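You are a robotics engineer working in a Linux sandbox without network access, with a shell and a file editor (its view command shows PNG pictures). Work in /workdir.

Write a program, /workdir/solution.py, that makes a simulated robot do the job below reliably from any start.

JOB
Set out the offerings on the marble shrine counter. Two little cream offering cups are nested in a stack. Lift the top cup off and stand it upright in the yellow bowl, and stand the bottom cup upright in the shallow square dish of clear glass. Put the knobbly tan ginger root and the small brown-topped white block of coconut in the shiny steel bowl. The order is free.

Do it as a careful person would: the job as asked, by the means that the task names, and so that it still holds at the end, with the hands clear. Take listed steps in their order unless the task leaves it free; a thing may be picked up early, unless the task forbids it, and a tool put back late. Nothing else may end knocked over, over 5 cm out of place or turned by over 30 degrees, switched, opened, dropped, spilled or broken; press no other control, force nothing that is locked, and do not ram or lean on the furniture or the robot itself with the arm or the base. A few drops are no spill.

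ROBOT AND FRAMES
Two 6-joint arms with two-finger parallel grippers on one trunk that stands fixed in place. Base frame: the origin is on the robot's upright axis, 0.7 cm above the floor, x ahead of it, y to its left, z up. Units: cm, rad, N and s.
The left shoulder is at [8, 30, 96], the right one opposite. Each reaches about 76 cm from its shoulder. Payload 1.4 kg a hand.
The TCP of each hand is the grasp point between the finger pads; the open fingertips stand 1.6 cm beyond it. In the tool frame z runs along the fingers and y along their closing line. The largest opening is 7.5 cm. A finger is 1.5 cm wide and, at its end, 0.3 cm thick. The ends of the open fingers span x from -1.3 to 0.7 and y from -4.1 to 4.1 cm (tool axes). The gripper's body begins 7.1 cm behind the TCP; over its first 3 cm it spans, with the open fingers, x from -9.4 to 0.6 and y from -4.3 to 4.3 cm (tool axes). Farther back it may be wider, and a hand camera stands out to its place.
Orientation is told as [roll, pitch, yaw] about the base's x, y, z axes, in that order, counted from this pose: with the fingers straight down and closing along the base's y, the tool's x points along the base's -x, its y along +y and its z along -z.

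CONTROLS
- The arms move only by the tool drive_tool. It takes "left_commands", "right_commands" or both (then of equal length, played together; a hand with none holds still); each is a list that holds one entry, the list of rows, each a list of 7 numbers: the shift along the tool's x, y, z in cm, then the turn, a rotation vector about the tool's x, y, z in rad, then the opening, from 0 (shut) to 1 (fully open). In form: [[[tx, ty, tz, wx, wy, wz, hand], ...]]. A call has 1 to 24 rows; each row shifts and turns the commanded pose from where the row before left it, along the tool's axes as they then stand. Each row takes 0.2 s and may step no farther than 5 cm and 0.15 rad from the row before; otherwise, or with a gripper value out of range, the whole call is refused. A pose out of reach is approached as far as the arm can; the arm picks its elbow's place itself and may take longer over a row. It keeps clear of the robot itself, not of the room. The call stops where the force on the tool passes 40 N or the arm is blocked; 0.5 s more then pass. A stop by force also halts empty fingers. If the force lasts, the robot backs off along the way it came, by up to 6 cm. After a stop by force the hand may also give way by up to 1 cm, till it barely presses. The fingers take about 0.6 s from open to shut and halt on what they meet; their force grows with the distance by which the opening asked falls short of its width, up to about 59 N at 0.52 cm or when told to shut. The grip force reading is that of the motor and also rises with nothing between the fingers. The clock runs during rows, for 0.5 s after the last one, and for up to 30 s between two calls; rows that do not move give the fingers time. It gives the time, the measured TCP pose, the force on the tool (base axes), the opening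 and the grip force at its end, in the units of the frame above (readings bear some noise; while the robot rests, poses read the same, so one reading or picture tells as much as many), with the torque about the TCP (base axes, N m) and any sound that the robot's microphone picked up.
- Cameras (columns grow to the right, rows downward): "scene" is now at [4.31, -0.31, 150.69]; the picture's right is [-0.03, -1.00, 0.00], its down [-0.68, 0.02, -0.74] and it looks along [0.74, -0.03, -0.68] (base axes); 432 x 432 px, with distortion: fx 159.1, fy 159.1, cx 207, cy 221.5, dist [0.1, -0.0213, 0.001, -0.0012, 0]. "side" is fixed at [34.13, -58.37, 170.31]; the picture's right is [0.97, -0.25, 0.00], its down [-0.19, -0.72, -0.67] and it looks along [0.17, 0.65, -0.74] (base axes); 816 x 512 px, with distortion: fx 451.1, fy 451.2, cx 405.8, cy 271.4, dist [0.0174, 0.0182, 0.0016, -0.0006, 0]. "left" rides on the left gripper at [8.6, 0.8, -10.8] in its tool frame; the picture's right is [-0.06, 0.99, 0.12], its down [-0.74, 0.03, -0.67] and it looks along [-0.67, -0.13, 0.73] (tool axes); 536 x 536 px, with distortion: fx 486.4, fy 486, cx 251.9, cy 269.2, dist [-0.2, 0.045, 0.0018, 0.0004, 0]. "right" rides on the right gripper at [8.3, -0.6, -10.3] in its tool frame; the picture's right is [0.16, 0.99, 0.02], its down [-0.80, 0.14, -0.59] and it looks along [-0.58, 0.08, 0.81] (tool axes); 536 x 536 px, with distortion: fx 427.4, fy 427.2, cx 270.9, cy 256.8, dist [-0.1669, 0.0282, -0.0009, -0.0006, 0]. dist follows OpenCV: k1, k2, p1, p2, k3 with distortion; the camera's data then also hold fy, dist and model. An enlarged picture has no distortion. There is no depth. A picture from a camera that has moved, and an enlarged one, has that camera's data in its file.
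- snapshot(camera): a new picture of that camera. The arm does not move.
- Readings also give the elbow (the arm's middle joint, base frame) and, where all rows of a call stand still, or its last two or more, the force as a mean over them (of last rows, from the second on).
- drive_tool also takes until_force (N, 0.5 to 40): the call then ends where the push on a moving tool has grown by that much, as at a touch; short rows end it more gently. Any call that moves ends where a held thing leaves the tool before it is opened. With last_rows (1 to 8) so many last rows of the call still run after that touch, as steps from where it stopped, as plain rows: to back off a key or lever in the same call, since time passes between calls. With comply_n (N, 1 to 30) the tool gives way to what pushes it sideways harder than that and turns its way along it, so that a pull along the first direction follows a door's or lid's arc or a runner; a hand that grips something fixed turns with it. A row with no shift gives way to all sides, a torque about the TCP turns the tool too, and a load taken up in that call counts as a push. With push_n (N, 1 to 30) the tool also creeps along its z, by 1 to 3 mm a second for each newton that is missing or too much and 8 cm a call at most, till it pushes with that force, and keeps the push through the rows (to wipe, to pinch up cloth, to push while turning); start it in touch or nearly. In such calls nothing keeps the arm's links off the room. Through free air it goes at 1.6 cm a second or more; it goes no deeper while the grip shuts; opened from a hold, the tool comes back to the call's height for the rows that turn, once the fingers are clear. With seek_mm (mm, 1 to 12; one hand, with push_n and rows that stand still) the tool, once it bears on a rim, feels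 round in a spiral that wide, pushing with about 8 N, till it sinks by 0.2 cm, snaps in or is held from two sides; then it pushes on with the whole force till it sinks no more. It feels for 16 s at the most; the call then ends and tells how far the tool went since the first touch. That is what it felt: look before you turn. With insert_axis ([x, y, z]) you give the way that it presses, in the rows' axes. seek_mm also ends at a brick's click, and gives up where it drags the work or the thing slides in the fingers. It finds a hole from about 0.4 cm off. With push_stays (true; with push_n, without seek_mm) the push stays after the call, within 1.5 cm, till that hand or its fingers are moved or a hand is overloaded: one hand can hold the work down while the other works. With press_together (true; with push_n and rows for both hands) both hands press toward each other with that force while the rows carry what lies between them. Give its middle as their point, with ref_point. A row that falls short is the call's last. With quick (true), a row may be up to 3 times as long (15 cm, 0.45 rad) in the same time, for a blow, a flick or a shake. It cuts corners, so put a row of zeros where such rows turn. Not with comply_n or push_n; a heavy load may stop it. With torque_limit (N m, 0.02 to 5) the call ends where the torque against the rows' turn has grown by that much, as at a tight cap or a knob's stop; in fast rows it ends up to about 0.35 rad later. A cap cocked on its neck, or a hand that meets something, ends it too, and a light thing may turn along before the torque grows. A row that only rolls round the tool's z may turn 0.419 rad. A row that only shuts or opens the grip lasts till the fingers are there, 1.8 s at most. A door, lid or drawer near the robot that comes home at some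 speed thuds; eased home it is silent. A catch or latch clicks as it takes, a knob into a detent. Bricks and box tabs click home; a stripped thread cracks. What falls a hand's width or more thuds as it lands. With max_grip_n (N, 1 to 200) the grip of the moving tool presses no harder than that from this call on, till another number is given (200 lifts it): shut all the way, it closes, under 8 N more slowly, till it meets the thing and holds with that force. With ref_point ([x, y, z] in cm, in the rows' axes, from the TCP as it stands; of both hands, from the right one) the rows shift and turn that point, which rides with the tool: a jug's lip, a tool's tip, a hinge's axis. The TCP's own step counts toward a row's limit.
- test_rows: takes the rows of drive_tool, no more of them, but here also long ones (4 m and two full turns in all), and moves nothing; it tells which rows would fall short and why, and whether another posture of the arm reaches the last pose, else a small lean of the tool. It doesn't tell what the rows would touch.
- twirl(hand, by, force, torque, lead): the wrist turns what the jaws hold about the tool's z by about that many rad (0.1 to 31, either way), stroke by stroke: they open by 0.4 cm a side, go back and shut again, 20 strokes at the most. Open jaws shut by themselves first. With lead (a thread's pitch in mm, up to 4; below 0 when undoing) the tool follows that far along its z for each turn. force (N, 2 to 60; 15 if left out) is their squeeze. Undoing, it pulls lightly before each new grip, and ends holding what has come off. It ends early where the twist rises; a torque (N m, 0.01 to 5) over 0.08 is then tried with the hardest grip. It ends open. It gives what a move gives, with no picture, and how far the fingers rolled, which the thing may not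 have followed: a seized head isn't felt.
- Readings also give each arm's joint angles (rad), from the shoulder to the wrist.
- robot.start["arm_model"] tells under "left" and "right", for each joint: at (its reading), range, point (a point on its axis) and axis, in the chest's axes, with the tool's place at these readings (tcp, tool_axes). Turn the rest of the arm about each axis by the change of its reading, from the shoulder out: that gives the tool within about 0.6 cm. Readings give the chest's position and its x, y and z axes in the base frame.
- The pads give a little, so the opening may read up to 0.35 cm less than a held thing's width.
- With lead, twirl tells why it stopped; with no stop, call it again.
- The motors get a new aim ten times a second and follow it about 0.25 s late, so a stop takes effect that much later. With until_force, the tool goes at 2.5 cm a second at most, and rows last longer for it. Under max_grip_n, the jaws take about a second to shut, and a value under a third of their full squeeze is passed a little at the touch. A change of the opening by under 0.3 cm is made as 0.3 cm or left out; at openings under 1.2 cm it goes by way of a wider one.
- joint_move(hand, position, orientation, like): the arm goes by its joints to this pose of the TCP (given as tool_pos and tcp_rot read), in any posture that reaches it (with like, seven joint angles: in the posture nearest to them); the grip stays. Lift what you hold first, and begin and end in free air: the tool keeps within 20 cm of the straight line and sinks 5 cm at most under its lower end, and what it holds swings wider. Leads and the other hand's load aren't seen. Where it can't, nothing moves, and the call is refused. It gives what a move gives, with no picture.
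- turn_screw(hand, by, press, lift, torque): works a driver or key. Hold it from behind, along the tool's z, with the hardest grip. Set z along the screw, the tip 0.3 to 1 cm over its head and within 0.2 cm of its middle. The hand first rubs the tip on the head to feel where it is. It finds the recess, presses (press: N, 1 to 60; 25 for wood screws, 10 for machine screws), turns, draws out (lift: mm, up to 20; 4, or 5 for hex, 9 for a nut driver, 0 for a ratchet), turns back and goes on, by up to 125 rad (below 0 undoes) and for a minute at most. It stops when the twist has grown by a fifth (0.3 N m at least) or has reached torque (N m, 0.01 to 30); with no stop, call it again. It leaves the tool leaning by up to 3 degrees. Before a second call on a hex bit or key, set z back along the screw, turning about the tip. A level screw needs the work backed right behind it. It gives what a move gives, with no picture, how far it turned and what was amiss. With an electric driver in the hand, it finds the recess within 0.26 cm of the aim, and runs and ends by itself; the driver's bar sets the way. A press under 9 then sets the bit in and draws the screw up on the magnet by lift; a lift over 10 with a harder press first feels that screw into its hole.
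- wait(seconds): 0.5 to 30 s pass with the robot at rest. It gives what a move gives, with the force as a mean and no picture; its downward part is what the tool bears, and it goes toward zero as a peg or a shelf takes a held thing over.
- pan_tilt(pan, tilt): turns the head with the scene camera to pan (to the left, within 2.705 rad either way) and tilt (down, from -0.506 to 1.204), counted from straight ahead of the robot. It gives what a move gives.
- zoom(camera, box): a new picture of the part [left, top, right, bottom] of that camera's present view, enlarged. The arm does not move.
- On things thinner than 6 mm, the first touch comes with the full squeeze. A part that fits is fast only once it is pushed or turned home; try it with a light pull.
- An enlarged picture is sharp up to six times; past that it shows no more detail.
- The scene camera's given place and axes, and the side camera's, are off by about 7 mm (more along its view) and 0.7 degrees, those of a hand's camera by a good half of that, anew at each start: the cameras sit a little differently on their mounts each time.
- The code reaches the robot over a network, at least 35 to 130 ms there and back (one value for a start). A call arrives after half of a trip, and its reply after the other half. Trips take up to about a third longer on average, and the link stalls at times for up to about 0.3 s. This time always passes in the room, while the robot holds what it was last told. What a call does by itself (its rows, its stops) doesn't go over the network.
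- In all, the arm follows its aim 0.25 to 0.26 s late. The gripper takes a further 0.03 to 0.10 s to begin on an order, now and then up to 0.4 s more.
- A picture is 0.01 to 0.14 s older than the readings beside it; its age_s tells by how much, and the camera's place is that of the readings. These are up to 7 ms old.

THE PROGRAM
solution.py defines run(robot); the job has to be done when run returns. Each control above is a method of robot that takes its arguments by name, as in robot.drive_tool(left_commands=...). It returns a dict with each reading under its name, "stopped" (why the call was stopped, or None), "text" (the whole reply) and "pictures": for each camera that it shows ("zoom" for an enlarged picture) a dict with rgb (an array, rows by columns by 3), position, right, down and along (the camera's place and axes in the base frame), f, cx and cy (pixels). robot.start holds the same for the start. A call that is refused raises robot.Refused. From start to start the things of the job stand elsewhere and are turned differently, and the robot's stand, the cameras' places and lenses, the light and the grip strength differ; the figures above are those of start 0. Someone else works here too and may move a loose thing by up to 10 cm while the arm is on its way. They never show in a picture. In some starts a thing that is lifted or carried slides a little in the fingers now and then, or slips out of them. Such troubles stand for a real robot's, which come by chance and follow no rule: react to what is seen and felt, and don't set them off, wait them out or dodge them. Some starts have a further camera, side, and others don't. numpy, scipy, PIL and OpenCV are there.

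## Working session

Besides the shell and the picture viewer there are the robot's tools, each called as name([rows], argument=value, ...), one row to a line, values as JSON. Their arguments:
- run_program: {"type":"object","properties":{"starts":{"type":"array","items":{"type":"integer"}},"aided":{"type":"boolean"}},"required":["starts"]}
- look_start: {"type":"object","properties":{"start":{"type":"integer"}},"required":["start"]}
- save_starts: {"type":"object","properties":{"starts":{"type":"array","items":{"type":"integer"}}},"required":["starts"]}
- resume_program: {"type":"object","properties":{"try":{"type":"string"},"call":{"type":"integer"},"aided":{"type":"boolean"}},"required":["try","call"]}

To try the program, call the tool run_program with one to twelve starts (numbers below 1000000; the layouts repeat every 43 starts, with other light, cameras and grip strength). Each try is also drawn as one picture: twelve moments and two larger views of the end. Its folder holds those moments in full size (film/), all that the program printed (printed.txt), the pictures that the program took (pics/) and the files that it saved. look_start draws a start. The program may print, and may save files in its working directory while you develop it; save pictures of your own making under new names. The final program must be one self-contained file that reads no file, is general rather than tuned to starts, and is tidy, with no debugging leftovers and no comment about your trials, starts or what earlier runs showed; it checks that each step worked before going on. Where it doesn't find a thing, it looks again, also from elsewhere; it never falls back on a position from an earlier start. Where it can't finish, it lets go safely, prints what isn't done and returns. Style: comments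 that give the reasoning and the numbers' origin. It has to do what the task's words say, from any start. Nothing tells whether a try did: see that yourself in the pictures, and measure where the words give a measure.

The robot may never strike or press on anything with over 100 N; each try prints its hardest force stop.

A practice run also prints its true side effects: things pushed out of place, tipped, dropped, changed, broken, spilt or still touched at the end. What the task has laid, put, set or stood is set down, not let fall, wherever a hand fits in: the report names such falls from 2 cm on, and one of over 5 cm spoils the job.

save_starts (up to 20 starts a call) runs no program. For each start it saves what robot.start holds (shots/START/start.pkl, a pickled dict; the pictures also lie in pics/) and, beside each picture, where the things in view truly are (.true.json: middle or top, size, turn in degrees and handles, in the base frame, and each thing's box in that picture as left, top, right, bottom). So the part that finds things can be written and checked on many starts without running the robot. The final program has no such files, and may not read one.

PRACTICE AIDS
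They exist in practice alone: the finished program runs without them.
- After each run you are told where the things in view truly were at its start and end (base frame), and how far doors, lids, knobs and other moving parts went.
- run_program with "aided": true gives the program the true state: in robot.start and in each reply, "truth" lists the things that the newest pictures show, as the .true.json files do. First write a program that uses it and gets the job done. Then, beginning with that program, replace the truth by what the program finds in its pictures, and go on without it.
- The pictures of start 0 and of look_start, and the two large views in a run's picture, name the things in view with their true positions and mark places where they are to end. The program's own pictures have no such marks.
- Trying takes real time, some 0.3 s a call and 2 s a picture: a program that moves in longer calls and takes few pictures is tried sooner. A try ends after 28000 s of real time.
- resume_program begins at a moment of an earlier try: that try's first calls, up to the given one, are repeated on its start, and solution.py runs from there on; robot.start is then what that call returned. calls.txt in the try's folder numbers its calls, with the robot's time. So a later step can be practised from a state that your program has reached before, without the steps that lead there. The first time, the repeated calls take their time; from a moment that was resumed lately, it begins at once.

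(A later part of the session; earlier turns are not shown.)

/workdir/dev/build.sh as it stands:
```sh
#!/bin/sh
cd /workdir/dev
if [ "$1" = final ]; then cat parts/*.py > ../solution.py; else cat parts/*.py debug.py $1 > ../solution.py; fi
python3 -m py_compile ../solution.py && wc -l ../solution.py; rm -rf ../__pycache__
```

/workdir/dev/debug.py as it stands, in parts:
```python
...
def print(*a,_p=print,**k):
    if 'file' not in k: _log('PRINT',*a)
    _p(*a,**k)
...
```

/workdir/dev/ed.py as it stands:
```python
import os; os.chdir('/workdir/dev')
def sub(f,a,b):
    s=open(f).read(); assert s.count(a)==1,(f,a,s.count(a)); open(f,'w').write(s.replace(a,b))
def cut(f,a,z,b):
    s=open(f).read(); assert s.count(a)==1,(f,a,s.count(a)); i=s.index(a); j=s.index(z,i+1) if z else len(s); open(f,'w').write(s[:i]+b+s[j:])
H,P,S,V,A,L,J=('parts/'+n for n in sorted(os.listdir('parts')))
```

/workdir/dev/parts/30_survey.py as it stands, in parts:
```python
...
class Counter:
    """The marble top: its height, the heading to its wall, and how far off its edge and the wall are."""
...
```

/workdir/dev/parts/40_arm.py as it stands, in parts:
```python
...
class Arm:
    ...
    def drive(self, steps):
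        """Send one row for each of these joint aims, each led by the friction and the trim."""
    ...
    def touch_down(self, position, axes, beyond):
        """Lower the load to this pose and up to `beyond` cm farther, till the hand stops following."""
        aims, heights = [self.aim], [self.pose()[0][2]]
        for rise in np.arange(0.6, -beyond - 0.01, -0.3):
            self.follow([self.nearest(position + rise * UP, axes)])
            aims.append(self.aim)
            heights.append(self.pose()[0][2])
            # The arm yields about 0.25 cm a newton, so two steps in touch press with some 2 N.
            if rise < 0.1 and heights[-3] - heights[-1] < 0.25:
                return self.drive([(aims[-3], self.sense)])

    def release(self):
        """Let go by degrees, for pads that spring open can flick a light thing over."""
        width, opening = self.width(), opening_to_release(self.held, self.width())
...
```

```bash
cd /workdir && cat dev/debug.py | head -150; grep -h -i "touch" runs/059_start194/log.txt runs/059_*/log.txt runs/058_*/log.txt runs/057_*/log.txt | cut -c1-220 | head -60
```

```text
# ===== development wrappers (not part of the final program)
import pickle as _pk, time as _tm, traceback as _tb
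np.set_printoptions(precision=2,suppress=True,linewidth=200)
_NM={'offering cup':'cup','yellow dish':'yellow','glass ashtray':'glass','fresh ginger root':'ginger','weighing bowl':'steel','dried coconut piece':'coconut'}
_G={'t':0,'n':0,'calls':0,'J':[],'tiles':[]}
def _log(*a):
    with open('log.txt','a') as f: print(f"{_G['calls']:3d} {_G['t']:6.1f}",*[f'{x:.2f}' if isinstance(x,(float,np.floating)) else x for x in a],file=f)
def _draw(pic,things,tag,flip=True,hidden=None):
    im=np.clip(pic.rgb,0,255).astype(np.uint8)[...,::-1].copy()
    if hidden is not None: cv2.drawContours(im,cv2.findContours(hidden.astype(np.uint8),1,1)[0],-1,(255,128,0),1)
    for th in things:
        p,t,v=th.shape.outline(th.inward(pic.position)[None])
        for u in pic.project(th.outward(p[0][v[0]])): cv2.circle(im,tuple(int(x) for x in np.round(u).clip(-999,9999)),1,(0,0,255),-1)
    if flip: im=im[::-1,::-1].copy()
    cv2.putText(im,f"{_G['calls']} {tag}",(4,22),0,.7,(0,255,255),2);cv2.imwrite(f"{'h' if flip else 's'}{_G['calls']:03d}.jpg",im)
def _wrap(cls,name,after):
    if not hasattr(cls,name): return
    f=getattr(cls,name)
    def g(self,*a,**k):
        t0=_tm.process_time();r=f(self,*a,**k);_G['dt']=_tm.process_time()-t0;after(self,r,*a,**k);return r
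    setattr(cls,name,g)
def _ori(R): return f'yaw {bearing(R[:,2])/DEGREE:.0f} tilt {np.arccos(-R[2,2])/DEGREE:.0f}'
def _lean(th): return np.arccos(np.clip(th.axes[2,2],-1,1))/DEGREE
def _cups(): return [(*t['centre'],t.get('tilt',0)) for n,t in _G['truth'].items() if n[:3]=='cup']
_wrap(Job,'__init__',lambda s,r,*a:_G.update(job=s))
def _td(s,r,p,*a):
    if _G['truth']: s.robot.snapshot(camera=s.hand)
    _log('  touch',s.pose()[0]-p,_cups())
_wrap(Arm,'touch_down',_td)
def _fit(s,r,th,*a,**k):
    _G['fit']=(s,r,th)
    if k.get('soft')==4: _log('   part',r.score,f"z {r.middle[2]-_G['job'].scene.things['bottom cup'].middle[2]:.2f} lean {_lean(r):.0f}",_cups())
_wrap(Edges,'fit',_fit)
def _ht(s,r,arm,st):
    E,f,_=_G['fit'];p,R=arm.pose();_log('  DEPTH',(f.at_height(4.8)-p-R@CORNER)[2],'lift',(f.place-st.place)[2],'score',f.score,r);_draw(E.picture,[f],'depth')
_wrap(Job,'holds_top_cup',_ht)
_wrap(Chart,'locate',lambda s,r,*a:_G.update(loc=r is not None))
def _look(s,r,*a):
    _log('  look',s.hand[0],'reg' if _G['loc'] else 'NOREG',s.shift,s.wrist_error[3:]/DEGREE,*(['held',s.held.middle,f'lean {_lean(s.load()):.0f}',s.held.score] if s.held else []))
    _draw(r.picture,[s.load()] if s.held else [],'look')
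_wrap(Arm,'look',_look)
_c=Job.confirm
def _confirm(s,arm,name,*a,**k):
    try: return _c(s,arm,name,*a,**k)
    finally:
        E,r,th=_G['fit'];r=r if 'pos' not in _G or E.picture.position is not _G['pos'] else Thing(r.kind,r.place,r.axes,1,-1.);_G['pos']=E.picture.position;_log('  confirm',name,r.score,r.place-th.place);_draw(E.picture,[r]+([arm.load()] if arm.held else []),f'{name} {r.score:.2f}')
Job.confirm=_confirm
_wrap(Arm,'settle',lambda s,r,j,*a,**k:_log('  settle',s.pose()[0]-s.pose_at(j)[0],'trim',(s.trim*1e3).round().astype(int),'F',s.reply[s.hand+'_ft_force']))
_wrap(Arm,'grip',lambda s,r,o,*a:o==0 and _log('  grip',float(o),'->',s.width(),s.reply[s.hand+'_finger_force']))
_wrap(Arm,'drive',lambda s,r,st,*a,**k:_G['J'].append((s.hand,len(st),s.aim,s.sense,s.trim,s.measured())))
_wrap(Planner,'transfer',lambda s,r,th,*a,**k:_log('transfer',s.arm.hand,th.kind,f"reach {length((th.place-s.arm.base)*LEVEL)-2:.0f}",*([r[0],'grasp',r[1].cost,_ori(r[1].axes),r[1].width] if r[1] else ['none']),f"{_G['dt']:.1f}s"))
_wrap(Survey,'__init__',lambda s,r,*a:_G.update(survey=s))
def _upd(s,r,*a,tag='survey',**k):
    _log(tag,*([f'z {s.counter.z:.1f} {s.counter.front:.0f}-{s.counter.back:.0f}'] if a else []),*[f'|{n[:3]} '+('MISSING' if n in s.missing else f'{t.place[0]:.1f},{t.place[1]:.1f} {t.score:.2f}'+'H'*int(s.is_home(n))+('' if t.upright else f' L{_lean(t):.0f}/{bearing(t.axes[:,2])/DEGREE:.0f}')) for n,t in s.things.items()],f"{_G['dt']:.1f}s")
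    if tag=='survey' and _G['truth']: _log('  truth',*[f"|{n[:4]} {t['centre'][0]},{t['centre'][1]} y{t['yaw']:.0f} t{t.get('tilt',0)}" for n,t in _G['truth'].items()])
    _draw(_G['survey'].view,s.known()+s.ornaments,'',False,_G['survey'].hidden)
_wrap(Scene,'review',_upd);_wrap(Scene,'glance',lambda s,r,*a,**k:_upd(s,r,tag='  glance'))
_wrap(Job,'landing',lambda s,r,*a:_log('  landing',r.cost,_ori(r.axes),'fall',r.fall,'total',(r.position+r.axes@a[0].held.middle-r.spot)[2]-a[0].held.shape.height/2,f"{_G['dt']:.1f}s"))
def _tiles(s,r,*a,**k):
    _pk.dump(dict(tiles=[(p.rgb.astype(np.uint8),p.position,p.axes,p.focal,p.centre) for p in r],counter=(s.counter.z,s.counter.yaw,s.counter.front,s.counter.back),
        things={n:(t.kind,t.place,t.axes,t.scale) for n,t in getattr(s,'things',{}).items()},truth=list(_G['truth'].values())),open(f"tiles{_G['calls']:03d}.pkl",'wb'))
_wrap(Scene,'enlargements',_tiles)
def _seek(s,r,sv,name):
    if sv.view.position[2]<140:
        _log('  handseek',name,name not in s.missing,s.things[name].place,s.things[name].score);_draw(sv.view,s.known(),'',False,sv.hidden)
_wrap(Scene,'seek',_seek)
class _Spy:
    def __init__(s,r): s._r=r;_G['truth']={}
    def __getattr__(s,n):
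        f=getattr(s._r,n)
        if n in ('start','Refused'): return f
        def g(**k):
            r=f(**k);_G['calls']+=1;_G['t']=r.get('time_s',_G['t'])
            if r.get('stopped'): _log('STOPPED',r['stopped'])
            for key in r:
                if 'reach' in key or 'sound' in key or 'heard' in key: _log('NOTE',key,r[key])
            cups=[t for t in r.get('truth',[]) if t['name']=='offering cup']
            for t in r.get('truth',[]):
                if t['name'] in _NM:
                    key=_NM[t['name']]
                    if key=='cup':
                        if len(cups)<2: continue
                        key+=str(cups.index(t))
                    o=_G['truth'].get(key)
                    if o and key in ('yellow','steel','glass') and length(np.subtract(o['centre'],t['centre']))>.35: _log('TRUTH moved',key,o['centre'],t['centre'])
                    _G['truth'][key]=t
            return r
        return g
_run=run
def print(*a,_p=print,**k):
    if 'file' not in k: _log('PRINT',*a)
    _p(*a,**k)
def run(robot):
    try: _run(_Spy(robot))
    except BaseException: _log(_tb.format_exc());raise
    finally: _pk.dump(_G['J'],open('joints.pkl','wb'));_log('end cpu',_tm.process_time(),'rss',__import__('resource').getrusage(0).ru_maxrss>>10)
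 49   81.4   touch [ 0.07 -0.07  2.12] [(69.7, -14.2, 99.6, 2), (63.7, -4.0, 96.9, 0)]
 90  131.0   touch [ 0.19 -0.08 -0.51] [(68.6, -13.5, 97.3, 0), (64.8, -32.6, 97.8, 1)]
 87  128.2   touch [ 0.12 -0.04 -0.6 ] [(69.5, -16.7, 98.0, 0), (55.7, -40.7, 98.5, 2)]
 48   77.1   touch [ 0.29  0.11 -0.17] [(60.0, -30.9, 97.8, 0), (59.7, -17.1, 97.3, 0)]
 90  125.1   touch [ 0.29 -0.22 -0.36] [(59.9, -30.9, 97.7, 0), (57.4, -50.4, 98.3, 1)]
 73  115.1   touch [ 0.28 -0.03 -0.61] [(60.7, -20.8, 96.2, 0), (55.9, -41.9, 96.7, 1)]
 49   81.4   touch [ 0.07 -0.07  2.12] [(69.7, -14.2, 99.6, 2), (63.7, -4.0, 96.9, 0)]
 90  131.0   touch [ 0.19 -0.08 -0.51] [(68.6, -13.5, 97.3, 0), (64.8, -32.6, 97.8, 1)]
 48   76.0   touch [-0.07 -0.   -0.15] [(59.2, -30.7, 97.8, 0), (59.6, -17.1, 97.3, 0)]
 87  121.3   touch [-0.11  0.02 -0.57] [(59.2, -30.6, 97.7, 0), (56.6, -49.9, 98.2, 0)]
 53   79.3   touch [ 0.17 -0.02 -0.23] [(59.5, -21.6, 96.2, 1), (59.1, -8.8, 95.8, 0)]
 95  126.5   touch [ 0.5  -0.09 -0.43] [(59.3, -21.6, 96.2, 0), (56.4, -42.1, 96.7, 1)]
 46   71.5   touch [ 0.26  0.11 -0.24] [(59.9, -21.6, 96.2, 0), (59.0, -9.0, 95.8, 0)]
 82  117.2   touch [ 0.15 -0.07 -0.3 ] [(59.7, -21.7, 96.2, 0), (56.1, -41.9, 96.7, 1)]
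 49   79.5   touch [ 0.08  0.02 -0.22] [(54.3, -28.6, 96.4, 2), (56.4, -9.2, 96.0, 0)]
 85  124.5   touch [-0.02 -0.08 -0.25] [(54.3, -28.8, 96.4, 0), (54.2, -43.4, 96.9, 1)]
 49   75.6   touch [ 0.12 -0.06 -0.19] [(60.4, 22.9, 97.8, 3), (51.6, 31.6, 97.4, 0)]
 88  120.5   touch [ 0.08 -0.11 -0.54] [(60.2, 22.9, 97.8, 0), (68.0, 9.8, 98.5, 12)]
 47   77.5   touch [ 0.08  0.   -0.27] [(55.4, -12.7, 98.2, 1), (54.9, 1.0, 97.8, 0)]
 91  132.7   touch [-0.03  0.02 -0.36] [(55.4, -12.7, 98.2, 0), (69.7, -32.4, 98.8, 1)]
 50   78.4   touch [ 0.3   0.11 -0.03] [(57.6, -11.7, 97.2, 1), (54.2, -0.7, 96.8, 0)]
 84  118.7   touch [ 0.15 -0.1  -0.08] [(57.6, -11.7, 97.2, 0), (59.3, -35.6, 97.7, 1)]
 45   78.6   touch [0.13 0.05 0.41] [(63.9, 22.9, 97.6, 1), (52.6, 31.8, 96.3, 0)]
 79  120.4   touch [-0.01 -0.12 -0.07] [(63.9, 22.8, 96.7, 0), (73.7, 9.4, 97.2, 0)]
167  287.0   touch [ 0.03  0.07 -0.33] [(74.3, -6.5, 97.5, 0), (63.8, -27.3, 98.0, 0)]
 46   72.5   touch [ 0.15 -0.34 -0.3 ] [(36.9, -66.7, 97.3, 1), (31.4, -56.9, 96.8, 0)]
162  259.1   touch [-0.   -0.49 -0.62] [(36.9, -66.7, 97.2, 0), (9.1, -83.0, 97.8, 1)]
 47   71.7   touch [-0.02 -0.05 -0.13] [(41.3, -5.7, 98.0, 1), (38.9, 10.9, 97.6, 0)]
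 91  115.6   touch [ 0.49  0.19 -0.5 ] [(41.3, -5.7, 98.0, 0), (42.9, -20.7, 98.5, 4)]
```

```bash
cd /workdir/dev && cp -r parts old/parts_run068 && cat > /tmp/e.py <<'EOF'
from ed import *
sub(A,'''            # The arm yields about 0.25 cm a newton, so two steps in touch press with some 2 N.
            if rise < 0.1 and heights[-3] - heights[-1] < 0.25:
                return self.drive([(aims[-3], self.sense)])
''','''            # The arm yields about 0.25 cm a newton, so two steps in touch press with some 2 N.
            # Well above the pose it takes four, which is more than a tremor of the arm can make up for.
            since = len(aims) - (3 if heights[-1] < position[2] + 0.7 else 5)
            if rise < 0.1 and since >= 0 and heights[since] - heights[-1] < 0.25:
                return self.drive([(aims[since], self.sense)])
''')
EOF
PYTHONPATH=. python3 /tmp/e.py && sh build.sh && sed -n 1,200p ../runs/059_start194/log.txt | sed -n 20,45p | cut -c1-200
```

```text
1855 ../solution.py
 30   61.5    part 0.51 z -0.01 lean 1 [(63.8, -4.0, 99.5, 0), (63.7, -4.0, 96.9, 0)]
 30   61.5    part 0.45 z 0.08 lean 0 [(63.8, -4.0, 99.5, 0), (63.7, -4.0, 96.9, 0)]
 30   61.5    part 0.19 z 0.58 lean 2 [(63.8, -4.0, 99.5, 0), (63.7, -4.0, 96.9, 0)]
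 30   61.5    part 0.08 z 1.13 lean 1 [(63.8, -4.0, 99.5, 0), (63.7, -4.0, 96.9, 0)]
 30   61.5    part 0.04 z 1.52 lean 4 [(63.8, -4.0, 99.5, 0), (63.7, -4.0, 96.9, 0)]
 33   64.5   settle [-0.03 -0.05 -0.11] trim [ 1  7 -9 -5  0  0] F [-13.7, -5.8, -5.3]
 35   67.7    part 0.58 z -0.10 lean 0 [(63.7, -4.0, 100.6, 0), (63.7, -4.0, 96.9, 0)]
 35   67.7    part 0.43 z 0.04 lean 1 [(63.7, -4.0, 100.6, 0), (63.7, -4.0, 96.9, 0)]
 35   67.7    part 0.21 z 0.47 lean 2 [(63.7, -4.0, 100.6, 0), (63.7, -4.0, 96.9, 0)]
 35   67.7    part 0.10 z 1.22 lean 3 [(63.7, -4.0, 100.6, 0), (63.7, -4.0, 96.9, 0)]
 35   67.7    part 0.06 z 1.56 lean 2 [(63.7, -4.0, 100.6, 0), (63.7, -4.0, 96.9, 0)]
 35   67.7    part 0.03 z 1.95 lean 2 [(63.7, -4.0, 100.6, 0), (63.7, -4.0, 96.9, 0)]
 35   67.7    part 0.02 z 2.41 lean 3 [(63.7, -4.0, 100.6, 0), (63.7, -4.0, 96.9, 0)]
 37   69.5   look r reg [-0.47  0.97 -0.57] [ 1.57 -1.63  1.24] held [1.7  0.08 1.95] lean 1 0.74
 37   69.5   landing 1.44 yaw 14 tilt 55 fall 0.00 total 0.00 0.0s
 39   72.2   look r reg [-0.26  0.63 -0.41] [ 2.14 -1.01  1.77] held [1.71 0.04 1.9 ] lean 6 0.82
 39   72.2   confirm yellow 0.65 [-0.   -0.22 -0.09]
 41   74.3   look r NOREG [-0.26  0.63 -0.32] [ 2.14 -1.01  1.77] held [1.68 0.04 1.91] lean 6 0.78
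 41   74.3   confirm yellow 0.69 [ 0.23  0.35 -0.04]
 41   74.3   landing 1.33 yaw 14 tilt 55 fall 0.00 total 0.00 0.0s
 44   78.1   settle [ 0.08 -0.13  0.89] trim [ -2  -4 -27   7   1  -1] F [14.1, 3.2, 3.8]
 49   81.4   touch [ 0.07 -0.07  2.12] [(69.7, -14.2, 99.6, 2), (63.7, -4.0, 96.9, 0)]
 50   83.0   grip 4.46 -> 4.68 16.70
 51   84.6   grip 4.78 -> 4.76 0.00
 52   86.2   grip 5.11 -> 5.08 0.10
 53   87.2   grip 5.70 -> 5.68 0.00
```

run_program(starts=[237,188,194,197,231,156,240,245], aided=true)

```text
start 237: the program ran to its end; ended at 255 s after 178 calls; force stops 0; side effects: none; picture: runs/069_start237/film.png
truly, at the start (base frame, cm): offering cup middle [63.8, -3.9, 98.0], turned -179.0 degrees; yellow dish middle [69.3, -14.7, 98.1], turned 91.0 degrees; offering cup middle [63.8, -3.9, 96.9], turned -179.0 degrees; glass ashtray middle [64.4, -32.4, 96.4], turned -95.0 degrees; fresh ginger root middle [61.5, 19.3, 96.2], turned -170.0 degrees; weighing bowl middle [76.3, 12.2, 97.9], turned -111.0 degrees; dried coconut piece middle [63.5, 27.2, 95.9], turned 131.0 degrees; incense bowl middle [66.9, 52.0, 99.6], turned 171.0 degrees; pagoda ornament middle [77.7, 38.7, 108.1], turned -171.0 degrees; pagoda ornament middle [80.7, -28.7, 109.7], turned -175.0 degrees
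truly, at the end (base frame, cm): offering cup middle [69.4, -14.7, 97.3], turned 170.0 degrees; yellow dish middle [69.3, -14.7, 98.1], turned 91.0 degrees; offering cup middle [64.3, -32.4, 97.8], turned 152.0 degrees; glass ashtray middle [64.4, -32.4, 96.4], turned -95.0 degrees; fresh ginger root middle [77.0, 11.5, 96.6], turned 148.0 degrees; weighing bowl middle [76.1, 12.3, 97.9], turned -110.0 degrees; dried coconut piece middle [75.2, 14.1, 97.1], turned -163.0 degrees

start 188: the program ran to its end; ended at 295 s after 177 calls; force stops 0; side effects: fresh ginger root was let fall 3 cm into its place; picture: runs/069_start188/film.png
truly, at the start (base frame, cm): offering cup middle [59.3, -8.9, 97.0], turned 177.0 degrees; yellow dish middle [59.3, -21.7, 97.1], turned -94.0 degrees; offering cup middle [59.3, -8.9, 95.8], turned 177.0 degrees; glass ashtray middle [55.6, -41.8, 95.3], turned 64.0 degrees; fresh ginger root middle [56.6, 16.1, 95.1], turned 82.0 degrees; weighing bowl middle [75.8, 10.7, 96.8], turned -40.0 degrees; dried coconut piece middle [63.5, 36.1, 94.8], turned 144.0 degrees; incense bowl middle [68.0, 48.5, 98.5], turned 170.0 degrees; pagoda ornament middle [72.9, -32.2, 109.4], turned 179.0 degrees; pagoda ornament middle [78.5, 32.3, 106.4], turned 131.0 degrees
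truly, at the end (base frame, cm): offering cup middle [59.8, -21.5, 96.2], turned 163.0 degrees; yellow dish middle [59.3, -21.7, 97.1], turned -94.0 degrees; offering cup middle [55.9, -42.0, 96.7], turned 148.0 degrees; glass ashtray middle [55.6, -41.8, 95.3], turned 64.0 degrees; fresh ginger root middle [74.2, 11.0, 95.5], turned 123.0 degrees; weighing bowl middle [75.1, 10.9, 96.8], turned -42.0 degrees; dried coconut piece middle [72.5, 12.0, 97.2], turned 156.0 degrees

start 194: the program ran to its end; ended at 288 s after 203 calls; force stops 0; side effects: fresh ginger root was let fall 4 cm into its place; picture: runs/069_start194/film.png
truly, at the start (base frame, cm): offering cup middle [63.8, -3.9, 98.0], turned -179.0 degrees; yellow dish middle [69.3, -14.7, 98.1], turned 91.0 degrees; offering cup middle [63.8, -3.9, 96.9], turned -179.0 degrees; glass ashtray middle [64.4, -32.4, 96.4], turned -95.0 degrees; fresh ginger root middle [61.5, 19.3, 96.2], turned -170.0 degrees; weighing bowl middle [76.3, 12.2, 97.9], turned -111.0 degrees; dried coconut piece middle [63.5, 27.2, 95.9], turned 131.0 degrees; incense bowl middle [66.9, 52.0, 99.6], turned 171.0 degrees; pagoda ornament middle [77.7, 38.7, 108.1], turned -171.0 degrees; pagoda ornament middle [80.7, -28.7, 109.7], turned -175.0 degrees
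truly, at the end (base frame, cm): offering cup middle [70.0, -14.3, 97.3], turned 170.0 degrees; yellow dish middle [69.1, -14.5, 98.1], turned 91.0 degrees; offering cup middle [64.7, -32.5, 97.8], turned 153.0 degrees; glass ashtray middle [64.4, -32.4, 96.4], turned -95.0 degrees; fresh ginger root middle [76.2, 10.2, 96.6], turned 172.0 degrees; weighing bowl middle [76.2, 12.3, 97.9], turned -112.0 degrees; dried coconut piece middle [76.5, 13.7, 96.9], turned 173.0 degrees

start 197: the program ran to its end; ended at 1133 s after 353 calls; force stops 0; side effects: none; picture: runs/069_start197/film.png
truly, at the start (base frame, cm): offering cup middle [54.7, 0.8, 98.9], turned -175.0 degrees; yellow dish middle [55.5, -12.5, 99.0], turned 123.0 degrees; offering cup middle [54.7, 0.8, 97.8], turned -175.0 degrees; glass ashtray middle [70.3, -32.4, 97.3], turned 179.0 degrees; fresh ginger root middle [50.2, 36.7, 97.1], turned -75.0 degrees; weighing bowl middle [59.2, 13.0, 98.8], turned 18.0 degrees; dried coconut piece middle [59.2, 34.4, 96.8], turned -84.0 degrees; incense bowl middle [54.0, 59.1, 100.5], turned 155.0 degrees; pagoda ornament middle [70.8, 36.0, 107.4], turned -179.0 degrees
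truly, at the end (base frame, cm): offering cup middle [55.5, 1.2, 101.3], turned -176.0 degrees; yellow dish middle [55.5, -12.5, 99.0], turned 123.0 degrees; offering cup middle [57.2, 1.1, 97.8], turned -174.0 degrees; glass ashtray middle [70.3, -32.4, 97.3], turned 179.0 degrees; fresh ginger root middle [59.8, 12.7, 97.5], turned -85.0 degrees; weighing bowl middle [59.3, 12.6, 98.8], turned 19.0 degrees; dried coconut piece middle [59.8, 10.9, 99.4], turned -137.0 degrees
Moving the top cup: the cups don't come apart.
Moving the bottom cup: the bottom cup is no longer where it was.
Moving the top cup: no camera shows the top cup.
Moving the bottom cup: the bottom cup is no longer where it was.
Moving the bottom cup: the bottom cup is no longer where it was.
Moving the bottom cup: the bottom cup is no longer where it was.
Moving the bottom cup: the bottom cup is no longer where it was.
Moving the top cup: no camera shows the top cup.
Moving the bottom cup: the bottom cup is no longer where it was.
Moving the bottom cup: the bottom cup is no longer where it was.
Moving the bottom cup: the bottom cup is no longer where it was.
Moving the bottom cup: the bottom cup is no longer where it was.
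Moving the top cup: no camera shows the top cup.
Moving the bottom cup: the bottom cup is no longer where it was.
Moving the bottom cup: the bottom cup is no longer where it was.
Moving the bottom cup: the bottom cup is no longer where it was.
Not done: the top cup isn't seen in the yellow bowl.
Not done: the bottom cup isn't seen in the glass dish.

start 231: the program ran to its end; ended at 252 s after 171 calls; force stops 0; side effects: fresh ginger root was let fall 3 cm into its place; picture: runs/069_start231/film.png
truly, at the start (base frame, cm): offering cup middle [59.3, -8.9, 97.0], turned 177.0 degrees; yellow dish middle [59.3, -21.7, 97.1], turned -94.0 degrees; offering cup middle [59.3, -8.9, 95.8], turned 177.0 degrees; glass ashtray middle [55.6, -41.8, 95.3], turned 64.0 degrees; fresh ginger root middle [56.6, 16.1, 95.1], turned 82.0 degrees; weighing bowl middle [75.8, 10.7, 96.8], turned -40.0 degrees; dried coconut piece middle [63.5, 36.1, 94.8], turned 144.0 degrees; incense bowl middle [68.0, 48.5, 98.5], turned 170.0 degrees; pagoda ornament middle [72.9, -32.2, 109.4], turned 179.0 degrees; pagoda ornament middle [78.5, 32.3, 106.4], turned 131.0 degrees
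truly, at the end (base frame, cm): offering cup middle [59.6, -21.4, 96.2], turned 163.0 degrees; yellow dish middle [59.3, -21.7, 97.1], turned -94.0 degrees; offering cup middle [55.8, -42.1, 96.7], turned 149.0 degrees; glass ashtray middle [55.6, -41.8, 95.3], turned 64.0 degrees; fresh ginger root middle [75.3, 10.7, 95.5], turned 124.0 degrees; weighing bowl middle [74.6, 10.5, 96.8], turned -41.0 degrees; dried coconut piece middle [71.5, 10.8, 96.2], turned 88.0 degrees

start 156: the program ran to its end; ended at 227 s after 165 calls; force stops 0; side effects: none; picture: runs/069_start156/film.png
truly, at the start (base frame, cm): offering cup middle [38.9, 11.1, 98.8], turned -180.0 degrees; yellow dish middle [41.1, -5.5, 98.8], turned 60.0 degrees; offering cup middle [38.9, 11.1, 97.6], turned -180.0 degrees; glass ashtray middle [37.1, -22.7, 97.0], turned 167.0 degrees; fresh ginger root middle [49.1, 54.7, 96.9], turned -67.0 degrees; weighing bowl middle [52.3, 16.2, 98.6], turned -90.0 degrees; dried coconut piece middle [49.0, 41.5, 96.6], turned 33.0 degrees; offering vase middle [41.9, -60.9, 104.7], turned 127.0 degrees; pagoda ornament middle [58.2, 49.3, 107.4], turned -180.0 degrees; pagoda ornament middle [56.6, -38.0, 114.8], turned 139.0 degrees; incense bowl middle [42.6, 67.3, 100.3], turned -176.0 degrees; pagoda ornament middle [59.1, -70.7, 119.5], turned -180.0 degrees; pagoda ornament middle [56.7, -16.7, 110.9], turned -150.0 degrees
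truly, at the end (base frame, cm): offering cup middle [41.3, -5.7, 98.0], turned 166.0 degrees; yellow dish middle [41.1, -5.5, 98.8], turned 60.0 degrees; offering cup middle [37.5, -22.6, 98.4], turned 143.0 degrees; glass ashtray middle [37.1, -22.7, 97.0], turned 167.0 degrees; fresh ginger root middle [52.6, 15.4, 97.3], turned -175.0 degrees; weighing bowl middle [52.1, 16.1, 98.6], turned -89.0 degrees; dried coconut piece middle [50.4, 16.6, 98.3], turned -49.0 degrees; pagoda ornament middle [56.7, -16.7, 110.9], turned -150.0 degrees

start 240: the program ran to its end; ended at 230 s after 170 calls; force stops 0; side effects: none; picture: runs/069_start240/film.png
truly, at the start (base frame, cm): offering cup middle [54.7, 0.8, 98.9], turned -175.0 degrees; yellow dish middle [55.5, -12.5, 99.0], turned 123.0 degrees; offering cup middle [54.7, 0.8, 97.8], turned -175.0 degrees; glass ashtray middle [70.3, -32.4, 97.3], turned 179.0 degrees; fresh ginger root middle [50.2, 36.7, 97.1], turned -75.0 degrees; weighing bowl middle [59.2, 13.0, 98.8], turned 18.0 degrees; dried coconut piece middle [59.2, 34.4, 96.8], turned -84.0 degrees; incense bowl middle [54.0, 59.1, 100.5], turned 155.0 degrees; pagoda ornament middle [70.8, 36.0, 107.4], turned -179.0 degrees
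truly, at the end (base frame, cm): offering cup middle [55.9, -12.5, 98.2], turned 172.0 degrees; yellow dish middle [55.5, -12.6, 99.0], turned 123.0 degrees; offering cup middle [70.1, -32.4, 98.7], turned 150.0 degrees; glass ashtray middle [70.3, -32.4, 97.3], turned 179.0 degrees; fresh ginger root middle [59.9, 11.9, 97.5], turned -80.0 degrees; weighing bowl middle [59.3, 12.8, 98.8], turned 19.0 degrees; dried coconut piece middle [57.2, 13.5, 98.1], turned -112.0 degrees

start 245: the program ran to its end; ended at 262 s after 178 calls; force stops 0; side effects: none; picture: runs/069_start245/film.png
truly, at the start (base frame, cm): offering cup middle [56.6, -9.3, 97.2], turned 175.0 degrees; yellow dish middle [54.1, -28.7, 97.2], turned -20.0 degrees; offering cup middle [56.6, -9.3, 96.0], turned 175.0 degrees; glass ashtray middle [54.0, -42.9, 95.4], turned 84.0 degrees; fresh ginger root middle [53.7, 20.0, 95.3], turned -174.0 degrees; weighing bowl middle [71.2, 5.0, 97.0], turned -85.0 degrees; dried coconut piece middle [63.5, 25.0, 95.0], turned 2.0 degrees; incense bowl middle [65.5, 47.9, 98.7], turned 146.0 degrees; pagoda ornament middle [77.2, 30.4, 105.7], turned -178.0 degrees; pagoda ornament middle [68.2, -32.4, 108.4], turned -155.0 degrees
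truly, at the end (base frame, cm): offering cup middle [54.6, -28.6, 96.4], turned 153.0 degrees; yellow dish middle [54.1, -28.7, 97.2], turned -20.0 degrees; offering cup middle [54.1, -42.9, 96.8], turned 140.0 degrees; glass ashtray middle [54.0, -42.9, 95.4], turned 84.0 degrees; fresh ginger root middle [71.4, 4.6, 95.7], turned 135.0 degrees; weighing bowl middle [70.5, 5.1, 97.0], turned -86.0 degrees; dried coconut piece middle [68.9, 5.8, 96.6], turned -15.0 degrees
```

```bash
cd /workdir/runs/069_start197 && grep -n "" log.txt | awk -F: '{print}' | grep -v "   part" | cut -c1-230 | head -70; echo; grep "   part" log.txt | awk '{k=$1; if(!(k in best)|| $4>best[k]){best[k]=$4; line[k]=$0}} END{for(k in line) print line[k]}' | sort -n | cut -c1-150
```

```text
1:  9   10.4 survey z 95.6 47-82 |yel 55.5,-11.9 1.66 |ste 59.4,13.7 1.46 |gla 70.9,-31.9 1.30 |gin 50.4,37.4 1.50 |coc 59.6,35.1 1.29 |top 54.9,1.4 1.63 15.9s
2:  9   10.4   truth |cup0 54.7,0.8 y-175 t0 |yell 55.5,-12.5 y123 t0 |cup1 54.7,0.8 y-175 t0 |glas 70.3,-32.4 y179 t0 |ging 50.2,36.7 y-75 t0 |stee 59.2,13.0 y18 t0 |coco 59.2,34.4 y-84 t0
3:  9   10.4 transfer left stack reach 55 2.43 grasp 0.08 yaw -30 tilt 56 4.70 0.3s
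4:  9   10.4 transfer right stack reach 56 0.43 grasp 0.06 yaw 33 tilt 42 4.70 0.1s
5: 11   32.8   look r reg [ 0.46  1.06 -0.6 ] [ 1.53 -1.26 -1.69]
6: 11   32.8   confirm top cup 0.68 [-0.11 -0.03  0.  ]
7: 12   32.8   glance |yel 55.5,-11.9 1.66 |ste 59.4,13.7 1.46 |gla 70.9,-31.9 1.30 |gin 50.4,37.4 1.50 |coc 59.6,35.1 1.29 |top 54.8,1.4 0.68 0.3s
8: 12   32.8 transfer right stack reach 56 0.37 grasp 0.00 yaw 33 tilt 42 4.70 0.1s
9: 14   35.4   look r reg [ 0.34  1.09 -0.67] [ 1.47 -1.28 -1.77]
10: 14   35.4   confirm top cup 0.71 [ 0.04  0.02 -0.01]
11: 16   38.1   settle [ 0.05  0.01 -0.1 ] trim [-2 -4 -3 -6  3  3] F [4.7, 3.1, 0.9]
12: 17   38.1   look r reg [ 0.45  1.08 -0.67] [ 1.69 -1.26 -1.93]
13: 17   38.1   confirm top cup 0.64 [ 0.03  0.04 -0.04]
14: 18   40.3   grip 0.00 -> 4.62 25.90
15: 19   40.3   DEPTH 0.79 lift 0.04 score 0.69 True
16: 21   42.2   settle [-0.02 -0.12  0.03] trim [ -1  -3 -12  -2   0   0] F [-8.0, -4.4, -4.7]
20: 23   45.3   settle [-0.03 -0.11  0.04] trim [ -1  -3 -12  -2   0   0] F [-6.5, -3.6, -4.2]
24: 27   50.3   settle [-0.03 -0.1  -0.06] trim [  0  -6   7 -12   0  -1] F [3.6, 2.5, 1.1]
30: 31   55.3   settle [-0.01 -0.01 -0.19] trim [  2   9 -20  11  -2  -1] F [-7.5, -4.4, -4.6]
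38: 33   58.4   settle [-0.01 -0.01 -0.19] trim [  2   9 -20  11  -2  -1] F [-6.6, -4.2, -4.9]
46: 35   61.8   settle [-0.01 -0.01 -0.18] trim [  2   9 -20  11  -2  -1] F [-7.3, -3.5, -4.0]
54: 37   65.2   settle [-0.01 -0.01 -0.18] trim [  2   9 -20  11  -2  -1] F [-7.0, -3.4, -4.8]
62: 39   68.7   settle [-0.01 -0.01 -0.18] trim [  2   9 -20  11  -2  -1] F [-6.9, -4.5, -5.0]
70: 41   72.1   settle [-0.01 -0.01 -0.18] trim [  2   9 -20  11  -2  -1] F [-6.7, -3.8, -4.3]
78: 43   75.6   settle [-0.01 -0.01 -0.18] trim [  2   9 -20  11  -2  -1] F [-7.0, -4.2, -3.0]
86: 45   79.0   settle [-0.01 -0.01 -0.18] trim [  2   9 -20  11  -2  -1] F [-7.1, -4.3, -3.2]
94: 47   82.5   settle [-0.01 -0.01 -0.18] trim [  2   9 -20  11  -2  -1] F [-6.3, -5.2, -4.2]
102: 49   86.0   settle [-0.01 -0.01 -0.18] trim [  2   9 -20  11  -2  -1] F [-7.0, -3.7, -3.3]
110: 51   89.5   settle [-0.01 -0.01 -0.18] trim [  2   9 -20  11  -2  -1] F [-6.8, -3.7, -5.2]
118: 53   93.0   settle [-0.01 -0.01 -0.18] trim [  2   9 -20  11  -2  -1] F [-7.1, -3.1, -5.0]
126: 55   96.4   settle [-0.01 -0.01 -0.18] trim [  2   9 -20  11  -2  -1] F [-7.2, -3.8, -4.1]
134: 57   99.9   settle [-0.01 -0.01 -0.18] trim [  2   9 -20  11  -2  -1] F [-7.0, -4.1, -4.7]
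142: 59  103.4   settle [-0.   -0.01 -0.18] trim [  2   9 -20  11  -2  -1] F [-6.7, -4.0, -4.7]
150: 64  110.9   settle [0.8  0.5  1.98] trim [ 2 31 24 40  1  0] F [-9.8, -4.4, 1.0]
151: 68  115.5 PRINT Moving the top cup: the cups don't come apart.
152: 76  121.9 survey |yel 55.5,-11.9 1.66 |ste 59.4,13.7 1.49 |gla 70.5,-31.9 1.28 |gin 50.4,37.4 1.56 |coc 59.6,35.2 1.29 |top MISSING |bot 59.2,1.8 1.31 17.4s
153: 76  121.9   truth |cup0 55.5,1.2 y-176 t0 |yell 55.5,-12.5 y123 t0 |cup1 57.2,1.1 y-174 t0 |glas 70.3,-32.4 y179 t0 |ging 50.2,36.7 y-75 t0 |stee 59.2,13.0 y18 t0 |coco 59.2,34.4 y-84 t0
154: 76  121.9 transfer left cup reach 58 none 0.2s
155: 76  121.9 transfer right cup reach 60 0.88 grasp 0.06 yaw 23 tilt 52 4.70 0.1s
156: 78  144.1   look r reg [ 0.31  1.03 -0.61] [ 1.29 -1.07 -1.71]
157: 78  144.1   confirm bottom cup 0.23 [-1.31  0.15 -0.42]
158: 78  144.1 PRINT Moving the bottom cup: the bottom cup is no longer where it was.
159: 86  149.8 survey |yel 55.5,-11.9 1.66 |ste 59.4,13.7 1.48 |gla 70.5,-31.9 1.31 |gin 50.4,37.4 1.57 |coc 59.6,35.1 1.29 |top MISSING |bot 59.2,1.8 1.31 21.1s
160: 86  149.8   truth |cup0 55.5,1.2 y-176 t0 |yell 55.5,-12.5 y123 t0 |cup1 57.2,1.1 y-174 t0 |glas 70.3,-32.4 y179 t0 |ging 50.2,36.7 y-75 t0 |stee 59.2,13.0 y18 t0 |coco 59.2,34.4 y-84 t0
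161: 86  149.8 transfer left ginger reach 43 2.47 grasp 1.18 yaw -67 tilt 38 3.00 1.1s
162: 86  149.8 transfer right ginger reach 79 none 0.0s
163: 88  177.3   look l reg [-0.27  1.69 -0.09] [-1.21 -1.2  -1.35]
164: 88  177.3   confirm ginger 0.92 [-0.01  0.    0.  ]
165: 89  177.3   glance |yel 55.5,-11.9 1.66 |ste 59.4,13.7 1.48 |gla 70.5,-31.9 1.31 |gin 50.4,37.4 0.92 |coc 59.6,35.1 1.29 |top MISSING |bot 59.2,1.8 1.31 0.4s
166: 89  177.3 transfer left ginger reach 43 2.57 grasp 1.18 yaw -67 tilt 38 3.00 1.3s
167: 91  181.9   look l reg [-0.18  1.59 -0.12] [-1.17 -1.03 -1.37]
168: 91  181.9   confirm ginger 0.83 [0.01 0.02 0.  ]
169: 97  187.9   settle [-0.02 -0.03 -0.04] trim [ -2  -2 -11  12   0   4] F [7.5, 3.8, 0.4]
170: 98  187.9   look l reg [-0.19  1.58 -0.22] [-1.29 -1.02 -1.49]
171: 98  187.9   confirm ginger 0.72 [-0.01 -0.04 -0.  ]
172: 99  190.8   grip 0.00 -> 2.70 26.60
173:101  192.5   look l reg [-0.16  1.46 -0.2 ] [-1.09 -1.07 -1.2 ] held [ 0.05 -0.13  1.11] lean 5 0.58
174:101  192.5   landing 1.14 yaw -62 tilt 48 fall 0.00 total 0.44 0.1s
175:103  195.4   look l reg [-0.16  1.22 -0.02] [-0.86 -0.29 -1.18] held [ 0.13 -0.08  1.18] lean 4 0.49
176:103  195.4   confirm steel 0.67 [ 0.1   0.13 -0.04]
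177:105  197.8   look l NOREG [-0.16  1.22  0.03] [-0.86 -0.29 -1.18] held [ 0.13 -0.08  1.18] lean 14 0.49
178:105  197.8   confirm steel 0.69 [ 0.08 -0.18  0.28]
179:105  197.8   landing 1.17 yaw -62 tilt 48 fall 0.00 total 0.44 0.1s
180:108  201.3   settle [-0.17  0.1  -1.03] trim [  1   2 -11   0  -4   0] F [11.0, -1.8, 2.6]
181:111  203.8   settle [ 0.08 -0.16  0.78] trim [  0   0 -25  10  -3  -5] F [12.1, -1.2, 3.4]
182:123  216.1 survey |yel 55.5,-11.9 1.66 |ste 59.5,13.3 1.46 |gla 70.5,-31.9 1.31 |gin 59.7,13.2 1.39H |coc 59.6,35.2 1.30 |top MISSING |bot 59.2,1.8 1.37 16.8s
183:123  216.1   truth |cup0 55.5,1.2 y-176 t0 |yell 55.5,-12.5 y123 t0 |cup1 57.2,1.1 y-174 t0 |glas 70.3,-32.4 y179 t0 |ging 59.8,12.7 y-85 t0 |stee 59.3,12.6 y19 t0 |coco 59.2,34.4 y-84 t0
184:123  216.1 transfer left coconut reach 52 4.39 grasp 0.83 yaw 5 tilt 48 4.09 0.8s
185:123  216.1 transfer right coconut reach 82 none 0.0s
186:125  239.1   look l reg [-0.43  0.83 -0.15] [-0.96 -0.57 -0.97]

 23   45.3    part 0.66 z 0.83 lean 1 [(54.5, 0.7, 99.9, 1), (54.5, 0.7, 98.5, 1)]
 25   48.5    part 0.53 z -0.02 lean 3 [(54.5, 0.7, 99.9, 1), (54.4, 0.6, 97.8, 4)]
 29   53.4    part 0.31 z 0.35 lean 6 [(54.5, 0.7, 100.5, 1), (54.8, 0.7, 98.1, 16)]
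 33   58.4    part 0.29 z 2.11 lean 1 [(54.5, 0.7, 101.3, 1), (55.8, 0.8, 98.5, 37)]
 35   61.8    part 0.18 z 0.84 lean 1 [(54.6, 0.7, 101.3, 0), (57.1, 0.9, 97.8, 3)]
 37   65.2    part 0.21 z 2.56 lean 2 [(54.6, 0.7, 101.3, 0), (57.1, 0.9, 97.8, 3)]
 39   68.7    part 0.19 z 0.88 lean 1 [(54.6, 0.7, 101.3, 0), (57.1, 0.9, 97.8, 3)]
 41   72.1    part 0.19 z 0.79 lean 1 [(54.6, 0.7, 101.3, 0), (57.1, 0.9, 97.8, 3)]
 43   75.6    part 0.21 z 2.59 lean 1 [(54.6, 0.7, 101.3, 0), (57.1, 0.9, 97.8, 2)]
 45   79.0    part 0.20 z 2.56 lean 1 [(54.6, 0.7, 101.3, 0), (57.1, 0.9, 97.8, 2)]
 47   82.5    part 0.20 z 2.57 lean 2 [(54.6, 0.7, 101.3, 0), (57.1, 0.9, 97.8, 2)]
 49   86.0    part 0.19 z 0.87 lean 2 [(54.6, 0.7, 101.3, 0), (57.1, 0.9, 97.8, 2)]
 51   89.5    part 0.20 z 0.87 lean 2 [(54.6, 0.7, 101.3, 0), (57.1, 0.9, 97.8, 2)]
 53   93.0    part 0.20 z 2.63 lean 2 [(54.6, 0.7, 101.3, 0), (57.1, 0.9, 97.8, 2)]
 55   96.4    part 0.19 z 0.81 lean 1 [(54.6, 0.7, 101.3, 0), (57.1, 0.9, 97.8, 2)]
 57   99.9    part 0.19 z 0.84 lean 1 [(54.6, 0.7, 101.3, 0), (57.1, 0.9, 97.8, 2)]
 59  103.4    part 0.18 z 0.58 lean 1 [(54.6, 0.7, 101.3, 1), (57.1, 0.9, 97.8, 2)]
 61  106.8    part 0.20 z 2.57 lean 2 [(54.6, 0.7, 101.3, 1), (57.1, 0.9, 97.8, 1)]
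```

View /workdir/runs/069_start197/film.png

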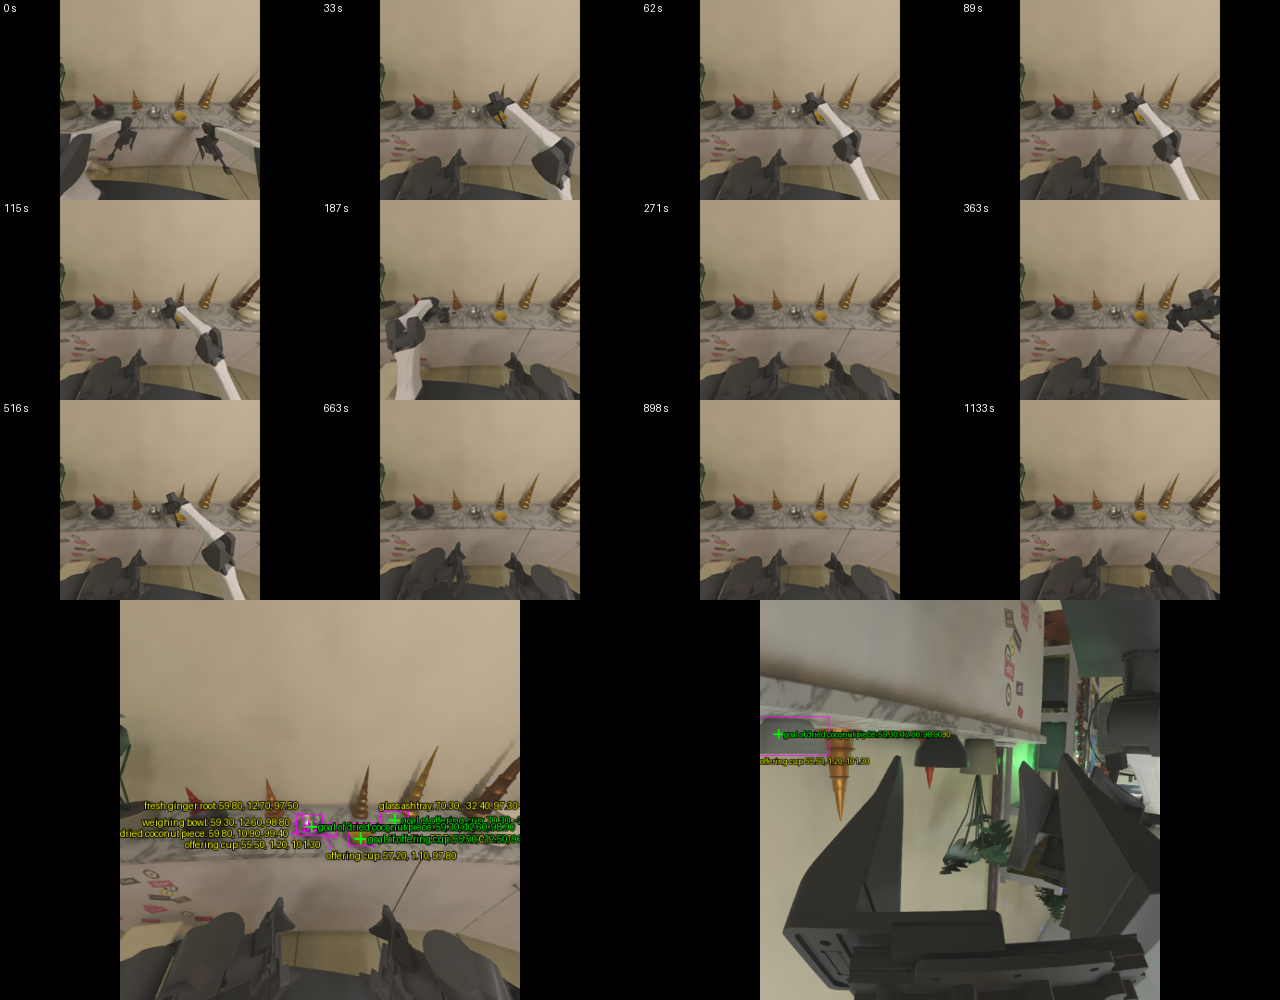

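```bash
cd /workdir/runs && cat > /tmp/p.py <<'EOF'
import glob,re,ast,numpy as np
rows=[]
for f in sorted(glob.glob('0[3-6]*/log.txt')):
    best={}
    for l in open(f):
        if '   part' in l:
            w=l.split()
            try: k=int(w[0]);s=float(w[3]);z=float(w[5]);tr=ast.literal_eval(l[l.index('['):])
            except Exception: continue
            if len(tr)<2: continue
            if k not in best or s>best[k][0]: best[k]=(s,z,tr,float(w[1]))
    if not best: continue
    z0=min(min(t[2] for t in b[2]) for b in best.values())
    for k,(s,z,tr,t) in sorted(best.items()):
        lo=min(tr,key=lambda c:c[2]);hi=max(tr,key=lambda c:c[2])
        rows.append((f[:-8],k,s,z,lo[2]-z0,lo[3],hi[2]-z0))
import collections
print(len(rows),len({r[0] for r in rows}))
st=[r for r in rows if r[4]<.15 and r[5]<6];hg=[r for r in rows if r[4]>=.15 and r[5]<8];tl=[r for r in rows if r not in st and r not in hg]
for n,g in (('stand',st),('hang',hg),('tilt',tl)):
    print(n,len(g),np.percentile([r[2] for r in g],[0,2,5,25,50,95,100]).round(2))
print([ (r[0],r[1],r[2],r[3]) for r in st if r[2]<.36])
for r in tl: print(r)
print([ (r[0],r[1],r[2],r[3]) for r in hg if r[2]<.4])
c=collections.Counter(r[0] for r in rows);print(collections.Counter(c.values()))
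EOF
python3 /tmp/p.py
```

```text
429 118
stand 369 [0.18 0.2  0.44 0.51 0.54 0.71 0.8 ]
hang 55 [0.46 0.46 0.48 0.55 0.6  0.69 0.79]
tilt 5 [0.27 0.27 0.27 0.27 0.28 0.31 0.31]
[('069_start197', 35, 0.18, 0.84), ('069_start197', 37, 0.21, 2.56), ('069_start197', 39, 0.19, 0.88), ('069_start197', 41, 0.19, 0.79), ('069_start197', 43, 0.21, 2.59), ('069_start197', 45, 0.2, 2.56), ('069_start197', 47, 0.2, 2.57), ('069_start197', 49, 0.19, 0.87), ('069_start197', 51, 0.2, 0.87), ('069_start197', 53, 0.2, 2.63), ('069_start197', 55, 0.19, 0.81), ('069_start197', 57, 0.19, 0.84), ('069_start197', 59, 0.18, 0.58), ('069_start197', 61, 0.2, 2.57), ('069_start245', 40, 0.28, 0.35)]
('069_start197', 29, 0.31, 0.35, 0.29999999999999716, 16, 2.700000000000003)
('069_start197', 33, 0.29, 2.11, 0.7000000000000028, 37, 3.5)
('069_start245', 32, 0.28, 1.89, 0.4000000000000057, 23, 2.9000000000000057)
('069_start245', 34, 0.27, 1.9, 0.4000000000000057, 23, 2.9000000000000057)
('069_start245', 36, 0.27, 0.33, 0.29999999999999716, 17, 2.9000000000000057)
[]
Counter({3: 62, 4: 53, 7: 1, 18: 1, 6: 1})
```

```bash
cd /workdir/runs/069_start197 && ls pics | head -40 | tr '\n' ' '; python3 - <<'EOF'
import cv2,glob,numpy as np
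fs=sorted(glob.glob('pics/*right.png'))
print(fs[:12])
ims=[cv2.imread(f)[::-1,::-1][100:500,60:480] for f in fs[3:9]]
cv2.imwrite('/tmp/m.jpg',np.vstack([np.hstack(ims[:3]),np.hstack(ims[3:])]))
EOF
```

```text
000_left.json 000_left.png 000_right.json 000_right.png 000_scene.json 000_scene.png 000_side.json 000_side.png 005_scene.json 005_scene.png 006_zoom.json 006_zoom.png 007_zoom.json 007_zoom.png 008_zoom.json 008_zoom.png 009_zoom.json 009_zoom.png 010_zoom.json 010_zoom.png 011_zoom.json 011_zoom.png 014_right.json 014_right.png 015_zoom.json 015_zoom.png 017_right.json 017_right.png 021_right.json 021_right.png 023_right.json 023_right.png 028_right.json 028_right.png 030_right.json 030_right.png 035_right.json 035_right.png 040_right.json 040_right.png ['pics/000_right.png', 'pics/014_right.png', 'pics/017_right.png', 'pics/021_right.png', 'pics/023_right.png', 'pics/028_right.png', 'pics/030_right.png', 'pics/035_right.png', 'pics/040_right.png', 'pics/043_right.png', 'pics/045_right.png', 'pics/048_right.png']
```

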